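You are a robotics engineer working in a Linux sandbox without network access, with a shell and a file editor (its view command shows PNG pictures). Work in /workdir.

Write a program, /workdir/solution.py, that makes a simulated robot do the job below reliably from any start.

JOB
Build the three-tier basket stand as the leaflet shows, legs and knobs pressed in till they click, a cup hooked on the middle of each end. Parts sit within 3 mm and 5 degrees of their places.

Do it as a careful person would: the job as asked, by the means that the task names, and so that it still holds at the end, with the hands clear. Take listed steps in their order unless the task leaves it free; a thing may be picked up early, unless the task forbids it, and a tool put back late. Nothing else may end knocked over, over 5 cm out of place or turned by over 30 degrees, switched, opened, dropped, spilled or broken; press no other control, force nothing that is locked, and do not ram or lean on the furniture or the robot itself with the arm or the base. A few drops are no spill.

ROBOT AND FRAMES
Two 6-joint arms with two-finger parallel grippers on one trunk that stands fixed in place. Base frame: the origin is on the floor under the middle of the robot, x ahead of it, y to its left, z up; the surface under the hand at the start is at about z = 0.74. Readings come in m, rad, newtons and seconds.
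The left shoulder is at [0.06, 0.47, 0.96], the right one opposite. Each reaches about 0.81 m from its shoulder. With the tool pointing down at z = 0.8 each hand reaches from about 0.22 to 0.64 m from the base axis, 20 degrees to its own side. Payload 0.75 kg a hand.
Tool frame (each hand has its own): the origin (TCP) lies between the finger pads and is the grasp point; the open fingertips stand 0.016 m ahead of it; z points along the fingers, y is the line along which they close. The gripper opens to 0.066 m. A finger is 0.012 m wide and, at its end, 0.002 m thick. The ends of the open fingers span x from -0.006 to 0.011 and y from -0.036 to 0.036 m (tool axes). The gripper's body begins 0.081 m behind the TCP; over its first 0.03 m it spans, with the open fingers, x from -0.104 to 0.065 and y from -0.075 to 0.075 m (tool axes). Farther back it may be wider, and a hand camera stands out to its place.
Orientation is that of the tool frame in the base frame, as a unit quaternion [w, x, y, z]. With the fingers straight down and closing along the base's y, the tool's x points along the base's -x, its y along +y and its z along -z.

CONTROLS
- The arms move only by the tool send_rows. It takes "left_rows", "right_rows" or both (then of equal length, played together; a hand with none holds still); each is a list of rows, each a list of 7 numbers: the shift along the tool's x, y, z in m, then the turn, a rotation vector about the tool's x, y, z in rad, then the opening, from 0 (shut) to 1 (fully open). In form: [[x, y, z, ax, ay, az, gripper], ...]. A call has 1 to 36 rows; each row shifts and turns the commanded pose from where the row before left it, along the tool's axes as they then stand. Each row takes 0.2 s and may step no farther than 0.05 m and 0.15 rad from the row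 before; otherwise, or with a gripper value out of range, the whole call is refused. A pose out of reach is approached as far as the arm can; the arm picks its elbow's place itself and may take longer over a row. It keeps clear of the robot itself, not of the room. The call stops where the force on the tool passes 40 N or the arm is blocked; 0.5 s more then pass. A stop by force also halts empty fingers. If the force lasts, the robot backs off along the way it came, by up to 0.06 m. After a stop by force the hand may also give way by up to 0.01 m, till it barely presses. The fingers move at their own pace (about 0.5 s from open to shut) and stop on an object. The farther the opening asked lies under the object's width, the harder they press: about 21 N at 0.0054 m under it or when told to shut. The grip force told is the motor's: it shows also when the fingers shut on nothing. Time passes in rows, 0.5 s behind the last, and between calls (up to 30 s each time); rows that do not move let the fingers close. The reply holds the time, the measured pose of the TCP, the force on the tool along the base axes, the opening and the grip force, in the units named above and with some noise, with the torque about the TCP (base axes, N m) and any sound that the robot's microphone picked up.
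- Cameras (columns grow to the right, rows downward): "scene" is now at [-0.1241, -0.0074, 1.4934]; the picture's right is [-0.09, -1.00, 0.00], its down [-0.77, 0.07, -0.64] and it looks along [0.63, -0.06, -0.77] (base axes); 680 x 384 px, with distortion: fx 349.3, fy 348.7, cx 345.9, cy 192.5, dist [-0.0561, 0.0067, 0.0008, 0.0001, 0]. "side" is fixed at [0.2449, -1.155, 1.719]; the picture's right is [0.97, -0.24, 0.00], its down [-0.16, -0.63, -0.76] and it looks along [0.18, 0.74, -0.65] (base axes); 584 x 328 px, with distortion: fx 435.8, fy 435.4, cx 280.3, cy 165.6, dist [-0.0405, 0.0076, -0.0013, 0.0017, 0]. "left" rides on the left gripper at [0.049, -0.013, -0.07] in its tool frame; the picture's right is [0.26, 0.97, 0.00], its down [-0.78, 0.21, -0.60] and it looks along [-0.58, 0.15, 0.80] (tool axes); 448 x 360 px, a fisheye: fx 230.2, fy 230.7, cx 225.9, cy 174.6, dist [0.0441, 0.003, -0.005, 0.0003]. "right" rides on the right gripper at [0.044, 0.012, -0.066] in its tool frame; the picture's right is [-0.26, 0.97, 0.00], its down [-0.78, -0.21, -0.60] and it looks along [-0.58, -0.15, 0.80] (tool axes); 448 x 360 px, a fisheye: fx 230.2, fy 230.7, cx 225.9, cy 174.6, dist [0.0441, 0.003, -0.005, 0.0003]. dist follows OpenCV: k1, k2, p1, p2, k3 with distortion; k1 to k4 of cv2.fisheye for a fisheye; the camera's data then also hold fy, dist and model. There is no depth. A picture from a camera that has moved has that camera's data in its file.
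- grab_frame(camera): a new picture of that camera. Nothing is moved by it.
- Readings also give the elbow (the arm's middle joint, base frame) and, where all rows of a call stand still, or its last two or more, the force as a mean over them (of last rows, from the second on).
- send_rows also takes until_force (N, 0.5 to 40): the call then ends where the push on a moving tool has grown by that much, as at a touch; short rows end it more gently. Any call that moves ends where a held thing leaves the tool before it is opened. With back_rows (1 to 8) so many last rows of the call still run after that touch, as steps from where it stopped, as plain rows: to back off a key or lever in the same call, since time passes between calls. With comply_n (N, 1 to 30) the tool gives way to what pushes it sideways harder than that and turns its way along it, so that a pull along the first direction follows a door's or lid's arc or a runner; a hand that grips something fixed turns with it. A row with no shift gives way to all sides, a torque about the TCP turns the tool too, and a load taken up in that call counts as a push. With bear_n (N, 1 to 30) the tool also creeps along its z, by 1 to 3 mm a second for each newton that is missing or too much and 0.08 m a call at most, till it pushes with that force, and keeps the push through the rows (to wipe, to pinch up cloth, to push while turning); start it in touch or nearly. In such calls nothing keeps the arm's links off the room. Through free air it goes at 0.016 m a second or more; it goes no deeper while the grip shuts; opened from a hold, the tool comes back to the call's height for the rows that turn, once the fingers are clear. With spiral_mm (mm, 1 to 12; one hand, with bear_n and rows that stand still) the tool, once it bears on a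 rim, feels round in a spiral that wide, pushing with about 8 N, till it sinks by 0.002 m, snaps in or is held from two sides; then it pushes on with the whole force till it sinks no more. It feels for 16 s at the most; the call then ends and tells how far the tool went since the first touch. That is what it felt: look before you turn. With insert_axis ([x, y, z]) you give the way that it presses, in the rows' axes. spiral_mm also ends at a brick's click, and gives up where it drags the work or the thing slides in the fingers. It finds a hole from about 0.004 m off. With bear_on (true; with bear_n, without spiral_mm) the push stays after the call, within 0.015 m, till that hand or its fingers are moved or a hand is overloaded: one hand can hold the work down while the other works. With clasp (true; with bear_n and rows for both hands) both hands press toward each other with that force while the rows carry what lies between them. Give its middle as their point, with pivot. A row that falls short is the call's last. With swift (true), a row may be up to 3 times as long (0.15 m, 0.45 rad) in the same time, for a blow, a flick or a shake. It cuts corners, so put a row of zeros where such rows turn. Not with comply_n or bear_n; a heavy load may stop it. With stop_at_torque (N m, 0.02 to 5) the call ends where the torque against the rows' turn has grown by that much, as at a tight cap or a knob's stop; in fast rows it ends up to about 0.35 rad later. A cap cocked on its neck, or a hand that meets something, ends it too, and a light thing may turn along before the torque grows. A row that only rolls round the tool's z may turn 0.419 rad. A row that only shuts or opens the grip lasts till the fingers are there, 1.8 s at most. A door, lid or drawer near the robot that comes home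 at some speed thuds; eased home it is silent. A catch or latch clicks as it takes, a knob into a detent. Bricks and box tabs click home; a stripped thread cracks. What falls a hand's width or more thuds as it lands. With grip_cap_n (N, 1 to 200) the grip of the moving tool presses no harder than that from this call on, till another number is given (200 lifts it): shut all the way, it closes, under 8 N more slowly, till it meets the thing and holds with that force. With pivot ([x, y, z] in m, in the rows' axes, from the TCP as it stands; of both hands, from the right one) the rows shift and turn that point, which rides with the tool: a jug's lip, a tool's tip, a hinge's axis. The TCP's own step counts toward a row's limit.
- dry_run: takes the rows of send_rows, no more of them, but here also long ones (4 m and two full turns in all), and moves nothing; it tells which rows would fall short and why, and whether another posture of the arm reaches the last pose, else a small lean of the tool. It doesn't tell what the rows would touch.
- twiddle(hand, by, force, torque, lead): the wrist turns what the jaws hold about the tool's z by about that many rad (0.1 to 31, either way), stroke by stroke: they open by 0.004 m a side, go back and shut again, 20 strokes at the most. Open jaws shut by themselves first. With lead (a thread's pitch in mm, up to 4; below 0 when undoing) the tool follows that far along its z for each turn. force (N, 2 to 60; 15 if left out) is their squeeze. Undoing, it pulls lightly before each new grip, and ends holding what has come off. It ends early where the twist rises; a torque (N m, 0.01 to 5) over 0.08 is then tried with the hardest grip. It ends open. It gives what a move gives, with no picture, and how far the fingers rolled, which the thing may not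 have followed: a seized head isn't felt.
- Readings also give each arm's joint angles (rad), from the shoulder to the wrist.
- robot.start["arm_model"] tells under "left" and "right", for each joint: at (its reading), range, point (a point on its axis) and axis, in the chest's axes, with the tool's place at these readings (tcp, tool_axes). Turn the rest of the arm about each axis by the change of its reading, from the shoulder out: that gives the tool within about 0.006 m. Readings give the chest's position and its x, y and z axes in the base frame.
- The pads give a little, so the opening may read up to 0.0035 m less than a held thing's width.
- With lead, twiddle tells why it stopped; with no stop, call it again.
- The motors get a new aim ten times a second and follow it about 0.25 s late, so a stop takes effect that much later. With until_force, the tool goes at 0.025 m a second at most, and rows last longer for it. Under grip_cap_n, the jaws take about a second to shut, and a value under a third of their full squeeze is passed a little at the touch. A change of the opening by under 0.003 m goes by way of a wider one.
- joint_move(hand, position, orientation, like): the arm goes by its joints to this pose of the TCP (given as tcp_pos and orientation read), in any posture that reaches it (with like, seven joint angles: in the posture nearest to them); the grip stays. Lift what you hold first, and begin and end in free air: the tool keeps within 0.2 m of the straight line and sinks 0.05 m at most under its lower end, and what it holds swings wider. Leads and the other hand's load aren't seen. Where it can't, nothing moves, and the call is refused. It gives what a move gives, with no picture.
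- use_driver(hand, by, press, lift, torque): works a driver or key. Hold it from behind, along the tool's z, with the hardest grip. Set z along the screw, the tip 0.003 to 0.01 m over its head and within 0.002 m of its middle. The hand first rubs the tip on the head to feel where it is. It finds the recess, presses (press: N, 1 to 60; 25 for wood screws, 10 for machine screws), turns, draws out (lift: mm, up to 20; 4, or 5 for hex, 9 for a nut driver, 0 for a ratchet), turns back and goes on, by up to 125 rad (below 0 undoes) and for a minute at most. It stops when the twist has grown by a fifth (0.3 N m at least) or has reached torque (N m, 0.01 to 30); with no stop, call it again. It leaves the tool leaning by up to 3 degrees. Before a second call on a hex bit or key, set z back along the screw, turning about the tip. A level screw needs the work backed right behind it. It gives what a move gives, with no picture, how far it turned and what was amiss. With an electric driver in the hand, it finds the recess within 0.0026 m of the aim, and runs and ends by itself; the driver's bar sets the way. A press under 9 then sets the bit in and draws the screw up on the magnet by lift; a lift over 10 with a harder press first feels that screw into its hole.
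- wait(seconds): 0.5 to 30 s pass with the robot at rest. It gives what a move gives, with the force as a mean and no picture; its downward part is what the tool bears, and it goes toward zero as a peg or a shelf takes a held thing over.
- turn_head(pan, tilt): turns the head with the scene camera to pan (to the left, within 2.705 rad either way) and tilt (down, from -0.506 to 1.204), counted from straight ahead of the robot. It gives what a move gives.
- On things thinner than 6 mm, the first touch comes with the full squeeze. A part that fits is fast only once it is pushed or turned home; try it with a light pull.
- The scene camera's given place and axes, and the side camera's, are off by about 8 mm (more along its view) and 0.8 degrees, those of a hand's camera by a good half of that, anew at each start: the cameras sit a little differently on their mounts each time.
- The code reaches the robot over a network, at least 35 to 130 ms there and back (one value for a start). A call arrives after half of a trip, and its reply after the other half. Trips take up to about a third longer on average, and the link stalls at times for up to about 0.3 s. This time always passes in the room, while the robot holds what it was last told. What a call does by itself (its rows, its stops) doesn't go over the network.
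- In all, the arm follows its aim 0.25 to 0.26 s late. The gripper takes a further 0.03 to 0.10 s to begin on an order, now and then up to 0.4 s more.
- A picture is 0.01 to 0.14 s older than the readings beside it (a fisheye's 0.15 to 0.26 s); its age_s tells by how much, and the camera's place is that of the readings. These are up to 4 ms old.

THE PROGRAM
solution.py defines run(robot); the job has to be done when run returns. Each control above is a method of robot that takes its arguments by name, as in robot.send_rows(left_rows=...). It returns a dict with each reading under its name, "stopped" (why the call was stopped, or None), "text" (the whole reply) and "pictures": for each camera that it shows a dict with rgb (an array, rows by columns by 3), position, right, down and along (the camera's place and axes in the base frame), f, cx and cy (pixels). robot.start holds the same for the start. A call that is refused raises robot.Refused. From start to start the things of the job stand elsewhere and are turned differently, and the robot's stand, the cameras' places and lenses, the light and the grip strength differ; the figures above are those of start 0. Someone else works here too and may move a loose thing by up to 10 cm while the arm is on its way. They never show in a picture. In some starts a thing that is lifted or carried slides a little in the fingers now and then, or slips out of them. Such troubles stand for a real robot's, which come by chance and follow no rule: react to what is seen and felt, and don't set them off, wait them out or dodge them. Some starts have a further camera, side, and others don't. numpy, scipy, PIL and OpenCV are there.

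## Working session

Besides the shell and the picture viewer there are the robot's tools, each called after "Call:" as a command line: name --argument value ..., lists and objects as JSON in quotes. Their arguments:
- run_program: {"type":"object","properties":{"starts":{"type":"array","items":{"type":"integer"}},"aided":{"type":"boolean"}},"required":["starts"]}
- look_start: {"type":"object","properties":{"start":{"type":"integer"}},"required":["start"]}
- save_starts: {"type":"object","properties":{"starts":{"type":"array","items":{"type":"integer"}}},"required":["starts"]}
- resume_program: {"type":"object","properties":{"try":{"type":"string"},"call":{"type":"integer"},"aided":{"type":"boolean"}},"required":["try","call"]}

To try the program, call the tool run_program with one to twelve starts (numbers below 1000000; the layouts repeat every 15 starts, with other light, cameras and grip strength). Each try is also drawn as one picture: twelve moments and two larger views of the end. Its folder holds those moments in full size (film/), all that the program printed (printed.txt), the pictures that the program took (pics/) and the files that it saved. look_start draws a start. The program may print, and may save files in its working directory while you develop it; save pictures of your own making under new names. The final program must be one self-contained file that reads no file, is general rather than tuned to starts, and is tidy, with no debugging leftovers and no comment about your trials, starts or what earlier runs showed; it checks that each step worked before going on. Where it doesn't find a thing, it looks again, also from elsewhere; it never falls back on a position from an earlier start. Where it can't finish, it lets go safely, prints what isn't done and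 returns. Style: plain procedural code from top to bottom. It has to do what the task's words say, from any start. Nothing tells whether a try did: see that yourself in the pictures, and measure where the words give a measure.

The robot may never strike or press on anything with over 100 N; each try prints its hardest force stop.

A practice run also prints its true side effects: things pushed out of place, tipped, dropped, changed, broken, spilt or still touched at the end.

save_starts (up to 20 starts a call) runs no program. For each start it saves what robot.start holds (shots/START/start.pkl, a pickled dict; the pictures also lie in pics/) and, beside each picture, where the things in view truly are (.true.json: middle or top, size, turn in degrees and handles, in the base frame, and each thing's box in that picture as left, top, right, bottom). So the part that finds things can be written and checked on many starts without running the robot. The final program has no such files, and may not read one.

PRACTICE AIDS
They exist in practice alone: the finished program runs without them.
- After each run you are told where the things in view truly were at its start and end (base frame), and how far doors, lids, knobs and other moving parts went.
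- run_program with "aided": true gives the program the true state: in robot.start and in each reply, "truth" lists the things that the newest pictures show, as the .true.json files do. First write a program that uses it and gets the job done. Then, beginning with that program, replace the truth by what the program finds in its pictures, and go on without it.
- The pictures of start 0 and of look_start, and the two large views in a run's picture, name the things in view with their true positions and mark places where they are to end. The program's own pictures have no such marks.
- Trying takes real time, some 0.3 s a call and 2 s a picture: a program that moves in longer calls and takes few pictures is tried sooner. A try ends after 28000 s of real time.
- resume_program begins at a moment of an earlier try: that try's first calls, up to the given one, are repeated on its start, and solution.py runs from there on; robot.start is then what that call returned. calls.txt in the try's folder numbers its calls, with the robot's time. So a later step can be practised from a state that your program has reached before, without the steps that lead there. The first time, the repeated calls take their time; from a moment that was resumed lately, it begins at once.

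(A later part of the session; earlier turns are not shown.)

```bash
cd /workdir && ls && cat dry.sh && wc -l src/*
```

```text
__pycache__
an1.py
build.py
callmap.py
dev.py
devhooks.py
drop.py
dry.sh
edit.py
exp1.py
exp10.py
exp11.py
exp12.py
exp13.py
exp14.py
exp15.py
exp16.py
exp17.py
exp18.py
exp19.py
exp2.py
exp20.py
exp3.py
exp4.py
exp5.py
exp6.py
exp7.py
exp8.py
exp9.py
full.py
kin.py
lib.py
mont.py
off.py
old
pics
replay.py
runs
sheet.py
shots
solution.py
src
start0
t1.py
t2.py
t3.py
t4.py
t5.py
t6.py
t7.py
t8.py
t9.py
t_bad.py
t_cup.py
t_dry.py
t_fall.py
t_mc.py
t_reloc.py
t_survey.py
t_top.py
tmp
unused.py
vis.py
python3 t_dry.py 9 0 1 2 3 4 5 6 > tmp/s1.txt 2>&1 & python3 t_dry.py 7 8 10 11 12 13 14 > tmp/s2.txt 2>&1; wait; cat tmp/s1.txt tmp/s2.txt | grep -v '^ *$' | awk '!s[$0]++' | cut -c1-320 | tail -50
   101 src/a_geometry.py
   295 src/b_arm.py
   202 src/c_vision.py
    69 src/d_calib.py
   323 src/e_plan.py
   141 src/f_small.py
   552 src/g_look.py
   623 src/h_job.py
  2306 total
```

```bash
cd /workdir && cat src/h_job.py
```

```text
# ---------------------------------------------------------------- taking and setting down

def relocate(picture, part):
    """Draws a loose part's pose to a close picture. False if that doesn't show it there."""
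    if part.kind == "basket":
        sighting = see_basket(picture, part.colour, part.pose)
        log("close", part, sighting)
        return sighting is not None and sighting.count[0] > 12 and apart(levelled(sighting), part.pose) < 0.006
    things, ray = known(part), unit(middle(part.kind, part.pose) - eye(picture)[:3, 3])
    across = level_steps(0.008, 0.001) @ pointing(heading(ray), np.arccos(-ray[2])).T
    pose = best_shift([picture], part.kind, part.pose, things, across)[1]
    turn = [0.005, 0.005, 0.05] if part.kind == "cup" or lean(pose) > 0.3 else [1e-5] * 3
    pose = refine([picture], part.kind, pose, things, [0.0015] * 3 + turn, reaches=(4, 3, 2))
    score = likeness([picture], part.kind, pose, things)
    log("relocate", part, [picture], pose, score)
    if score > 0.35:
        part.pose = pose
    return score > 0.35


def holding(arm):
    if arm.held is None:
        return False
    return (0.009 if arm.grasp.rough else max(arm.grasp.width - 0.004, 0.0008)) < arm.opening < arm.grasp.width + 0.003


def basket_in_hand(arm):
    """The pose in the tool at which the hand's own picture shows the held basket; else the one that it had."""
    sighting = see_basket(snap(arm), arm.held.colour, true_pose(arm) @ arm.in_hand)
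    log("held", true_pose(arm) @ arm.in_hand, sighting)
    if sighting is not None and sighting.count[0] > 15:
        pose = arm.mount @ sighting.pose
        slid = (inv(pose) - inv(arm.in_hand))[:3, 3]
        between_fingers = abs((pose @ inv(arm.gripped))[1, 3]) < 0.005
        if between_fingers and (trusted(sighting) or np.all(abs(slid) < [0.006, 0.006, 0.016])):
            return pose
    return arm.in_hand


def small_part_in_hand(arm):
    """The pose in the tool at which the hand's own picture shows the held part; else the one that it had."""
    picture, kind, tool = snap(arm), arm.held.kind, true_pose(arm)
    outward = unit(np.cross(EZ, tool[:3, 1]))
    axes = frame(np.c_[-outward, tool[:3, 1], np.cross(tool[:3, 1], outward)], app(tool, arm.grasp.at))
    steps, found = lattice([-0.001, -0.0015, -0.012], [0.001, 0.0015, 0.004], 0.0005) * [2, 1, 1], []
    oddness = np.linalg.norm(steps * [16, 8, 8], axis=1)
    steps, oddness = steps[oddness.argsort()] @ axes[:3, :3].T, np.sort(oddness)
    for turn in [0] if kind == "knob" else np.arange(-4, 5) * 0.08:
        turned = axes @ frame(rot_y(turn)) @ inv(axes) @ tool @ arm.gripped
        merits = agreement([picture], kind, [moved(turned, step) for step in steps], []) - oddness - 0.11 * (turn != 0)
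        found.append((merits.max(), turn, moved(turned, steps[merits.argmax()])))
    _, turn, pose = max(found, key=lambda f: f[0])
    pose = refine([picture], kind, pose, [], [0.0002, 0.001, 0.001, 0.002, 0.02 if turn else 0.002, 0.005], axes)
    score = agreement([picture], kind, [pose], [])[0]
    log("load", arm.held, [picture], pose, score, tool @ arm.gripped)
    return inv(tool) @ pose if score > 0.3 else arm.in_hand


def check_load(arm):
    """Measures whether the held part has slid or turned in the fingers."""
    if not holding(arm):
        raise Setback("the %s has slipped out" % arm.held.name)
    if not arm.grasp.rough:
        arm.in_hand = basket_in_hand(arm) if arm.held.kind == "basket" else small_part_in_hand(arm)


def let_go(arm, pose, force=0):
    """Opens the hand round a part that has come to that pose, still bearing down with the force, and draws the hand back."""
    relax(arm, force)
    set_grip(arm, arm.grasp.opening)
    arm.held.pose, arm.held = pose, None
    slide(arm, backed(true_pose(arm), 0.05), 0.08)


def come_to(arm, goal, grasp):
    """Brings the open fingers along their own line to a true pose."""
    line_up(arm, backed(goal, 0.027), -goal[:3, 2], grasp.at, 0.0015)
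    if not advance(arm, goal, 0.008, 0.005) and not advance(arm, goal, 0.011, 0.007):
        slide(arm, backed(goal, 0.05))
        raise Setback("something is in the way of the %s hand" % arm.name)
    for _ in range(2):
        if apart(true_pose(arm), goal) > 0.0015:
            slide(arm, goal)


def grip(part, hold, planned):
    """Looks closely at a part, comes to it and shuts the fingers. The hold was chosen for the planned pose."""
    arm, grasp, stance = hold.arm, hold.grasp, inv(planned) @ hold.stance
    if apart(part.pose, planned) < 0.012:
        travel(arm, backed(part.pose @ stance @ grasp.pose, 0.05))
        if not relocate(snap(arm), part):
            lose(part, planned)
    if part.pose is None or apart(part.pose, planned) >= 0.012:
        raise Setback("the %s isn't where it was" % part.name)
    goal = part.pose @ stance @ grasp.pose
    come_to(arm, goal, grasp)
    arm.in_hand = arm.gripped = shift(gap(inv(true_pose(arm)) @ goal) * [1, 0, 1, 0, 1, 0]) @ inv(grasp.pose)
    set_grip(arm, 0)
    arm.held, arm.grasp = part, grasp
    heard.clear()
    log("grip", arm, goal)
    if not holding(arm):
        let_go(arm, part.pose)
        lose(part, part.pose)
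        raise Setback("the fingers missed the %s" % part.name)


def take(part, hold):
    """Picks a part up, unless the hand has it already."""
    arm, planned = hold.arm, part.pose
    if arm.held is part:
        return
    park(other(arm))
    set_grip(arm, hold.grasp.opening)
    if part.kind == "basket":
        locate_basket(arm, part)
    grip(part, hold, planned)
    if part.kind != "basket" or lean(part.pose) < 0.03 and part.pose[2, 3] < bench.top + 0.005:
        part.taken_from = part.pose
    slide(arm, moved(true_pose(arm), 0.028 * EZ))
    check_load(arm)


def pose_to_set(arm, goal):
    """The tool's pose at which the held part is at the goal or a pose that looks alike."""
    for hold in serving([present_hold(arm)], arm.held, goal, obstacles()):
        return hold.stance @ hold.grasp.pose
    raise Setback("the %s hand can't bring the %s there" % (arm.name, arm.held.name))


def set_down(arm, pose):
    travel(arm, moved(pose_to_set(arm, pose), 0.028 * EZ))
    check_load(arm)
    goal = pose_to_set(arm, pose)
    if arm.held.kind == "leg" and lean(pose) < 0.1:
        line_up(arm, moved(goal, 0.017 * EZ), EZ, arm.in_hand[:3, 3])
        if not sink(arm, moved(goal, 0.002 * EZ), 2):
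            slide(arm, moved(goal, 0.028 * EZ))
            raise Setback("the leg missed its holder")
    else:
        slide(arm, moved(goal, 0.009 * EZ))
        advance(arm, moved(goal, -0.003 * EZ), 0.003, 0.002)
    part = arm.held
    let_go(arm, moved(pose, (true_pose(arm) - goal)[:3, 3] * [1, 1, 0]))
    if lean(pose) > 0.5:
        lose(part, pose)


def free_spots(part, room):
    """Lists of poses in which a small part can rest well clear of all else: standing, and lying."""
    size = np.linalg.norm(np.ptp(BOUNDS[part.kind], axis=0)[:3 if part.kind == "leg" else 2]) / 2
    flat = sum(cv2.erode(area.astype(np.uint8), disc(2 * size + 0.04)) for area in (bench.mat, bench.table & ~bench.mat)) > 0
    spots = [xy for xy in MAP[::7, ::7][flat[::7, ::7]]
             if (np.linalg.norm(room[:, :2] - xy, axis=1) - room[:, 3]).min() > size + 0.028]
    turns = [rot_z(k * np.pi / 4) for k in range(8)]
    standing = [resting(part.kind, R, xy, ground(xy)) for xy in spots for R in (turns if part.kind == "cup" else turns[:1])]
    if part.kind == "leg":
        standing = [moved(h.pose, 0.001 * EZ) for h in known() if h.kind == "holder"
                    and all(apart(h.pose, p.pose) > 0.02 for p in known(part) if p.kind != "holder")]
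    sides = FALLEN[part.kind][:4 if part.kind == "cup" else 1]
    return standing, [resting(part.kind, R @ side, xy, ground(xy)) for xy in spots for R in turns for side in sides]


def stop_over(part, takings, settings, later):
    """One of the takings, and a place to which it brings a part so that one of the settings can take it on. Or None."""
    def remoteness(pose):
        reach = [min(np.linalg.norm(pose[:2, 3] - h.arm.shoulder[:2]) for h in (some[0], some[-1]))
                 for some in (takings, settings)]
        return max(*reach, 0.5) + 0.2 * apart(pose, part.pose)

    room = obstacles(part)
    for spots in free_spots(part, np.vstack([room, later])) if takings and settings else ():
        plans = []
        for pose in sorted(spots, key=remoteness)[:240]:
            first = serving(takings, part, pose, room)
            second = first and serving(settings, part, pose, later)
            if second:
                plans.append((first[0].cost + second[0].cost, first[0], pose))
            if len(plans) == 12:
                break
        if plans:
            return min(plans, key=lambda plan: plan[0])[1:]
    return None


def takings_of(part, squeeze=0.0):
    """The holds by which a part can be picked up, if the fingers may brush its neighbours by so much."""
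    if carrier() is not None:
        return [present_hold(carrier())]
    room = obstacles(part)
    choices = serving(holds(part), part, part.pose, room - [0, 0, 0, squeeze])
    return [h for h in choices if not between_pads(h.stance @ h.grasp.pose, h.grasp.opening, room)]


def nudges(part):
    """Hands and poses from which shut fingertips can push a part to where it can be gripped, and the way to go."""
    room, own, centre = obstacles(part), placed(BALLS[part.kind], part.pose), middle(part.kind, part.pose)
    least, everything = min(0, spacing(own, room)) - 0.002, obstacles()
    for length, k in itertools.product((0.035, 0.07, 0.13, 0.2), range(24)):
        along = rot_z(k * np.pi / 12) @ EX
        swept = [own + np.r_[distance * along, 0] for distance in np.linspace(0.1, 1, 10) * length]
        if not all(spacing(P, room) > least and ground(P).max() <= ground(own).max() for P in swept):
            continue
        if bench.table[map_cell(swept[-1])].all() and serving(holds(part), part, moved(part.pose, 0.7 * length * along), room):
            behind = centre - (((centre - own[:, :3]) @ along + own[:, 3]).max() + 0.011) * along
            behind[2], way = floor_under(behind) + 0.005, (length + 0.008) * along
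            for arm, turn, tilt in itertools.product(arms.values(), (0, -0.5, 0.5, -1, 1), (0.15, 0.45, 0.75, 1.0)):
                R = pointing(heading(behind - arm.shoulder) + turn, tilt)
                M = frame(R, behind - R @ NAIL_END)
                passed = [(M, everything), (moved(M, 0.04 * EZ), everything), (moved(M, way / 2), room), (moved(M, way), room)]
                if all(strain(arm, W) < 1.5 and clearance(W, 0, things) > 0 for W, things in passed):
                    yield arm, M, way


def nudge(part, arm, start, way):
    """Sets the shut fingertips down behind a part and pushes it along."""
    park(other(arm))
    set_grip(arm, 0)
    travel(arm, moved(start, 0.04 * EZ))
    advance(arm, start, 0.007, 0.006)
    lose(part, moved(part.pose, way))
    advance(arm, moved(start, way), 0.012, 0.02)
    slide(arm, moved(true_pose(arm), 0.05 * EZ - 0.01 * unit(way)))


def relay(part, settings, later):
    """Moves a small part to a place from which one of the settings can take it on, or at least to a better one."""
    for squeeze in (0, 0.003, 0.006):
        takings = takings_of(part, squeeze)
        for wanted in (settings, [h for h in holds(part) if h.cost < 1], holds(part)):
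            plan = stop_over(part, takings, wanted, later)
            if plan is not None:
                log("relay", part, *plan)
                take(part, plan[0])
                return set_down(plan[0].arm, plan[1])
    for plan in nudges(part) if carrier() is None else ():
        log("drag", plan[0].name, plan[1][:3, 3], plan[2])
        return nudge(part, *plan)
    raise GiveUp("no hand can bring the %s to its place" % part.name)


def hand_over(basket, takings, goal):
    """Passes a basket in the air from the hand that gets at it to the one that gets at its place."""
    def takers(giver, tool, pose):
        choices = [h for h in holds(basket) if h.arm is not giver]
        choices = serving(choices, basket, pose, np.vstack([room, arm_balls(giver, tool)]))
        choices = serving([h for h in choices if apart(h.stance @ h.grasp.pose, tool) > 0.18], basket, goal, room)
        return [h for h in choices if clearance(h.stance @ h.grasp.pose, 0, room, (basket, inv(h.grasp.pose))) > 0.03]

    def plans():
        for x, z in itertools.product((0.31, 0.27, 0.36), (0.13, 0.25)):
            pose = frame(rot_z(np.pi / 2), [x, 0, bench.top + z])
            for hold in serving(takings, basket, pose, room)[:40]:
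                tool = best_stance(hold.arm, basket, hold.grasp, pose, room)[1] @ hold.grasp.pose
                if abs(tool[1, 3]) > 0.09 and takers(hold.arm, tool, pose):
                    yield hold, pose

    room = obstacles(basket)
    for hold, pose in plans():
        giver, taker = hold.arm, other(hold.arm)
        log("relay", basket, hold, pose)
        take(basket, hold)
        travel(giver, pose_to_set(giver, pose))
        set_grip(taker, FULL_OPENING)
        sighting = sight(taker, basket, true_pose(giver) @ giver.in_hand)
        if sighting is not None:
            basket.pose = levelled(sighting)
            for hold in takers(giver, true_pose(giver), basket.pose):
                set_grip(taker, hold.grasp.opening)
                grip(basket, hold, basket.pose)
                let_go(giver, basket.pose)
                return park(giver)
        raise Setback("the %s can't be passed on" % basket.name)
    raise GiveUp("no hand can bring the %s to its place" % basket.name)


def carrier():
    return next((arm for arm in arms.values() if arm.held is not None), None)


def fetch(part, goal):
    """Gets a part into a hand that can set it at the goal, if need be by way of other places. Gives the arm."""
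    for _ in range(5):
        recover()
        room, arm, takings = obstacles(part), carrier(), takings_of(part)
        direct = serving(takings, part, goal, room)
        log("plan", part, direct[0] if direct else None, arm)
        if direct and arm is not None:
            return arm
        if direct:
            take(part, direct[0])
        elif part.kind == "basket":
            hand_over(part, takings, goal)
        else:
            relay(part, serving(holds(part), part, goal, room), room)
    raise Setback("the %s can't be taken the right way" % part.name)


def put_away(arm):
    """Sets what a hand holds on a free spot, or else where it was taken from."""
    part, here = arm.held, true_pose(arm)
    if part.kind == "basket":
        return set_down(fetch(part, part.taken_from), part.taken_from)
    for spots in free_spots(part, obstacles()) + ([part.taken_from],):
        for pose in sorted(spots, key=lambda pose: apart(pose, here))[:200]:
            if any(hold.cost < 2 for hold in serving([present_hold(arm)], part, pose, obstacles())):
                return set_down(arm, pose)


# ---------------------------------------------------------------- fitting a part

def press_home(arm):
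    """Bears down ever harder on the held part. True if it has clicked."""
    q = arm.q
    for force in (4, 8, 12):
        if "snap" not in heard:
            press(arm, q, force)
            log("press", arm, true_pose(arm, q) @ arm.in_hand)
    if "snap" not in heard:
        relax(arm)
    return "snap" in heard


def grip_higher(arm):
    """Takes hold anew of a part that stands in a tube, so that it straightens and the fingertips clear the rim."""
    pose = true_pose(arm) @ arm.in_hand
    set_grip(arm, arm.opening + 0.008)
    slide(arm, moved(true_pose(arm), 0.003 * EZ), free=False)
    set_grip(arm, 0)
    arm.in_hand = arm.gripped = inv(true_pose(arm)) @ pose
    log("regrip", arm.opening)
    if not holding(arm):
        slide(arm, backed(true_pose(arm), 0.05))
        raise Setback("the %s has slipped out" % arm.held.name)


def press_in(arm, basket, corner):
    """Presses the held leg or knob into a basket's tube till it clicks."""
    part = arm.held
    if "snap" not in heard:
        locate_basket(arm, basket, app(basket.pose, TUBES[corner] * 0.5))
        travel(arm, moved(pose_to_set(arm, seat(basket, corner)), 0.028 * EZ))
        check_load(arm)
        goal = pose_to_set(arm, seat(basket, corner))
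        line_up(arm, moved(goal, 0.015 * EZ), EZ, arm.in_hand[:3, 3])
        entered = sink(arm, moved(goal, 0.002 * EZ), 3)
        log("enter", arm, seat(basket, corner))
        if not entered:
            relax(arm)
        elif not press_home(arm):
            grip_higher(arm)
            press_home(arm)
        if "snap" not in heard:
            slide(arm, moved(true_pose(arm), 0.014 * EZ))
            if "snap" not in heard:
                raise Setback("the %s %s" % (part.name, "didn't click" if entered else "missed its hole"))
            advance(arm, goal)
    part.fitted = True
    let_go(arm, seat(basket, corner), 3)
    if "snap" not in heard:
        part.fitted = False
        raise Setback("the %s has come loose" % part.name)
    log("done", arm, part)


def highest_tube(pose, place):
    """How far the highest of a basket's tubes is above its place."""
    return (app(pose, TUBES) - app(place, TUBES))[:, 2].max()


def stack(arm, lower):
    """Sets the held basket on the legs that stand in the lower one; puts it back if it misses one."""
    basket, place = arm.held, moved(lower.pose, TIER * EZ)
    travel(arm, moved(pose_to_set(arm, place), 0.04 * EZ))
    check_load(arm)
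    goal = pose_to_set(arm, place)
    place = goal @ arm.in_hand
    line_up(arm, moved(goal, 0.019 * EZ), EZ, arm.in_hand[:3, 3])
    sink(arm, moved(goal, 0.001 * EZ), 2)
    check_load(arm)
    log("highest", mm(highest_tube(true_pose(arm) @ arm.in_hand, place)))
    if highest_tube(true_pose(arm) @ arm.in_hand, place) > 0.008:
        slide(arm, moved(goal, 0.04 * EZ))
        put_away(arm)
        raise Setback("the %s missed a leg" % basket.name)
    let_go(arm, place)
    sighting = sight(arm, basket, place)
    log("held", place, sighting)
    if sighting is None or highest_tube(eye(sighting.picture) @ sighting.pose, place) > 0.006:
        raise Setback("the %s doesn't sit on its legs" % basket.name)
    basket.fitted = True
    shift_to(basket, levelled(sighting))
    log("done", arm, basket)


def hang(arm, basket, end):
    """Hooks the held cup over a basket's end: brings its side against the wall, and lowers it along that."""
    cup, place = arm.held, hanger(basket, end)
    outward, hook = -place[:3, 0], frame(p=[CUP_HALF[0], 0, CUP_HEIGHT])
    tipped = place @ hook @ frame(rot_y(0.025)) @ inv(hook)
    travel(arm, moved(pose_to_set(arm, tipped), 0.028 * EZ + 0.006 * outward))
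    check_load(arm)
    goal = pose_to_set(arm, tipped)
    line_up(arm, moved(goal, 0.021 * EZ + 0.004 * outward), EZ, middle("cup", arm.in_hand))
    for push in (0.002, 0.0045, 0.007):
        advance(arm, moved(goal, 0.02 * EZ - push * outward))
        log("enter", arm, place)
        for _ in range(2):
            if (true_pose(arm) - goal)[2, 3] > 0.0095:
                advance(arm, moved(goal, 0.006 * EZ - push * outward))
                log("enter", arm, place)
        if (true_pose(arm) - goal)[2, 3] < 0.0095:
            break
        slide(arm, moved(true_pose(arm), 0.007 * EZ))
    else:
        slide(arm, moved(goal, 0.028 * EZ))
        raise Setback("the cup's hook missed the rim")
    trim(arm, goal, place[:3, 1])
    advance(arm, moved(true_pose(arm), (goal - true_pose(arm))[2, 3] * EZ))
    log("enter", arm, place)
    cup.fitted = True
    let_go(arm, place)


def beside_middle(pictures, cup, place):
    """How well pictures show a cup hanging about at a place, and how far beside it."""
    things, hook = known(cup), place @ frame(p=[HOOK_REACH, 0, CUP_HEIGHT])
    pose = best_shift(pictures, "cup", place, things, np.outer(np.arange(-20, 21) * 0.001, place[:3, 1]))[1]
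    pose = refine(pictures, "cup", pose, things, [0.0005, 0.003, 0.001, 0.002, 0.005, 0.002], hook)
    log("hung", pictures, None, place, pose, agreement(pictures, "cup", [pose], things)[0])
    return agreement(pictures, "cup", [pose], things)[0], (inv(place) @ pose)[1, 3]


def see_hung(cup, basket, end):
    """How far a cup hangs beside the middle of a basket's end, measured against the basket in two pictures that agree."""
    point, sightings, shown, agreeing = app(basket.pose, [end * 0.08, 0, RIM]), [], [], []
    for arm in sorted(arms.values(), key=lambda a: np.linalg.norm(true_pose(a)[:3, 3] - point)):
        park(other(arm))
        set_grip(arm, FULL_OPENING)
        for picture in look_at(arm, point, 5, square_to=0.5 * basket.pose[:3, 1], flattest=0.75):
            sighting = see_basket(picture, basket.colour, basket.pose)
            if trusted(sighting):
                sightings.append(sighting)
                picture = dict(picture, eye=basket.pose @ inv(sighting.pose))
                score, off = beside_middle([picture], cup, hanger(basket, end))
                if score > SURE:
                    shown.append((picture, off))
                    agreeing = [earlier for earlier, its_off in shown if abs(its_off - off) < 0.003]
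            if len(agreeing) > 1:
                break
        if agreeing:
            break
    if not sightings:
        raise Setback("the %s can't be made out" % basket.name)
    if not agreeing:
        lose(cup, hanger(basket, end))
        raise Setback("the cup doesn't hang on the basket")
    off = beside_middle(agreeing, cup, hanger(basket, end))[1]
    cup.pose = hanger(basket, end) @ frame(p=off * EY)
    shift_to(basket, levelled(min(sightings, key=lambda s: s.surprise)))
    return off


def centre_cup(cup, basket, end):
    """Slides a hung cup along the rim by shutting the fingers on it. Lifted, it would take the basket along."""
    aim = 0.0
    for attempt in range(5):
        off = see_hung(cup, basket, end)
        if abs(off) < 0.0012 + 0.0003 * attempt:
            return
        aim = np.clip(aim - 0.8 * off * (attempt > 0), off - 0.005, off + 0.005)
        place = hanger(basket, end) @ frame(p=aim * EY)
        choices = serving([h for h in holds(cup) if abs(h.grasp.pose[1, 1]) > 0.9], cup, place, obstacles(cup))
        if not choices:
            break
        arm, grasp = choices[0].arm, choices[0].grasp
        goal = place @ grasp.pose
        park(other(arm))
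        set_grip(arm, grasp.opening)
        travel(arm, backed(goal, 0.05))
        come_to(arm, goal, grasp)
        trim(arm, goal, place[:3, 1])
        set_grip(arm, 0)
        set_grip(arm, grasp.opening)
        slide(arm, backed(true_pose(arm), 0.05), 0.08)
    print("The cup hangs about %.0f mm beside the middle." % (1000 * abs(off)))


# ---------------------------------------------------------------- the job

def recover():
    """Makes sure of what each hand holds after a setback, and seeks what is lost."""
    for arm in arms.values():
        if arm.held is not None and not holding(arm):
            lose(arm.held, true_pose(arm) @ arm.in_hand)
            arm.held = None
    for part in parts:
        if part.pose is None and carrier() is not None and carrier().held is part:
            part.pose = true_pose(carrier()) @ carrier().in_hand
        elif part.pose is None and part.kind == "basket":
            find_dropped(part)
        elif part.pose is None:
            search(part.last[:2, 3])


def persist(step, *details):
    """Does a step, and begins it again after a setback; now and then with the part taken anew."""
    for attempt in range(1, 13):
        try:
            arm = carrier()
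            if attempt % 4 == 0 and arm is not None and holding(arm) and "snap" not in heard:
                part = arm.held
                put_away(arm)
                if arm.held is None and part.pose is not None:
                    lose(part, part.pose)
            recover()
            return step(*details)
        except (Setback, np.linalg.LinAlgError) as trouble:
            print("Again, since %s." % trouble)
    raise GiveUp("it went wrong too often")


def nearest_part(kind, places):
    """The part that a hand holds, or else the loose one for the first of the places, leaving suitable ones for the others."""
    if carrier() is not None:
        return carrier().held
    loose = [p for p in known() if p.kind == kind and not p.fitted]
    return loose[linear_sum_assignment([[apart(place, p.pose) ** 2 for p in loose] for place in places])[1][0]]


def fill_corner(kind, basket):
    corners = sorted(empty_corners(basket), key=lambda c: -round(seat(basket, c)[0, 3], 1))
    if corners:
        places = [seat(basket, c) for c in corners]
        press_in(fetch(nearest_part(kind, places), places[0]), basket, corners[0])


def fill_corners(kind, colour):
    while empty_corners(baskets[colour]):
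        persist(fill_corner, kind, baskets[colour])


def measure_for(part, place, basket, point=None):
    """Measures a basket with the hand that is to bring a part to a place on it, so that this arm's errors cancel."""
    room = obstacles(part)
    choices = serving(takings_of(part), part, place, room) or serving(holds(part), part, place, room)
    arm = other(carrier()) if carrier() is not None else choices[0].arm if choices else arms["right"]
    park(other(arm))
    set_grip(arm, FULL_OPENING)
    locate_basket(arm, basket, point)


def put_on(basket, lower):
    if carrier() is None:
        measure_for(basket, moved(lower.pose, TIER * EZ), lower)
    stack(fetch(basket, moved(lower.pose, TIER * EZ)), lower)


def add_basket(colour, lower):
    persist(put_on, baskets[colour], baskets[lower])


def hook_on(basket, end):
    cups = [p for p in parts if p.kind == "cup"]
    if not any(p.fitted and apart(p.pose, hanger(basket, end)) < 0.03 for p in cups):
        ends = [end] + [-end] * (sum(not p.fitted for p in cups) - 1)
        cup = nearest_part("cup", [hanger(basket, e) for e in ends])
        measure_for(cup, hanger(basket, end), basket, app(basket.pose, [end * 0.04, 0, RIM]))
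        hang(fetch(cup, hanger(basket, end)), basket, end)
    cup = min(cups, key=lambda p: apart(p.pose, hanger(basket, end)))
    centre_cup(cup, basket, end)
    log("done", None, cup)


def add_cup(end, colour):
    persist(hook_on, baskets[colour], end)


def clear_the_way():
    """Moves the knobs and cups that no hand would get at beside the finished stand."""
    tiers = [moved(baskets["pink"].pose, k * TIER * EZ) for k in range(3)]
    stand = [placed(BALLS["basket"], M) for M in tiers]
    stand += [placed(BALLS["leg"], M @ frame(p=tube - PEG_LENGTH * EZ)) for M in tiers[:2] for tube in TUBES]
    top = SimpleNamespace(pose=tiers[2])
    for part in [p for p in parts if p.kind in ("knob", "cup")]:
        later = np.vstack([obstacles(part, *[p for p in parts if p.kind in ("leg", "basket")])] + stand)
        if all(hold.cost > 2 for hold in serving(holds(part), part, part.pose, later)):
            places = [seat(top, c) for c in range(4)] if part.kind == "knob" else [hanger(top, e) for e in (-1, 1)]
            settings = serving(holds(part), part, min(places, key=lambda place: apart(place, part.pose)), later)
            relay(part, settings, later)


STEPS = [("finding the parts", survey), ("making room", persist, clear_the_way),
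         ("the lower legs", fill_corners, "leg", "pink"), ("the yellow basket", add_basket, "yellow", "pink"),
         ("the upper legs", fill_corners, "leg", "yellow"), ("the green basket", add_basket, "green", "yellow"),
         ("the knobs", fill_corners, "knob", "green"),
         ("the first cup", add_cup, -1, "green"), ("the second cup", add_cup, 1, "green")]


def withdraw():
    """Leaves the hands empty and clear of the work."""
    for last_try, arm in itertools.product((False, False, True), arms.values()):
        try:
            if holding(arm) and "snap" not in heard and not last_try:
                put_away(arm)
            if arm.held is not None:
                advance(arm, moved(true_pose(arm), (bench.top - true_pose(arm)[2, 3]) * EZ))
                let_go(arm, true_pose(arm) @ arm.in_hand)
            park(arm)
        except (GiveUp, Setback, robot.Refused) as trouble:
            print("While clearing away, %s." % trouble)


def run(robot):
    begin(robot)
    for done, (name, step, *details) in enumerate(STEPS):
        try:
            step(*details)
        except Exception as trouble:
            print("Stopped, since %s. Not done: %s." % (trouble, ", ".join(s[0] for s in STEPS[done:])))
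            break
        print("Done: %s." % name)
    withdraw()
```

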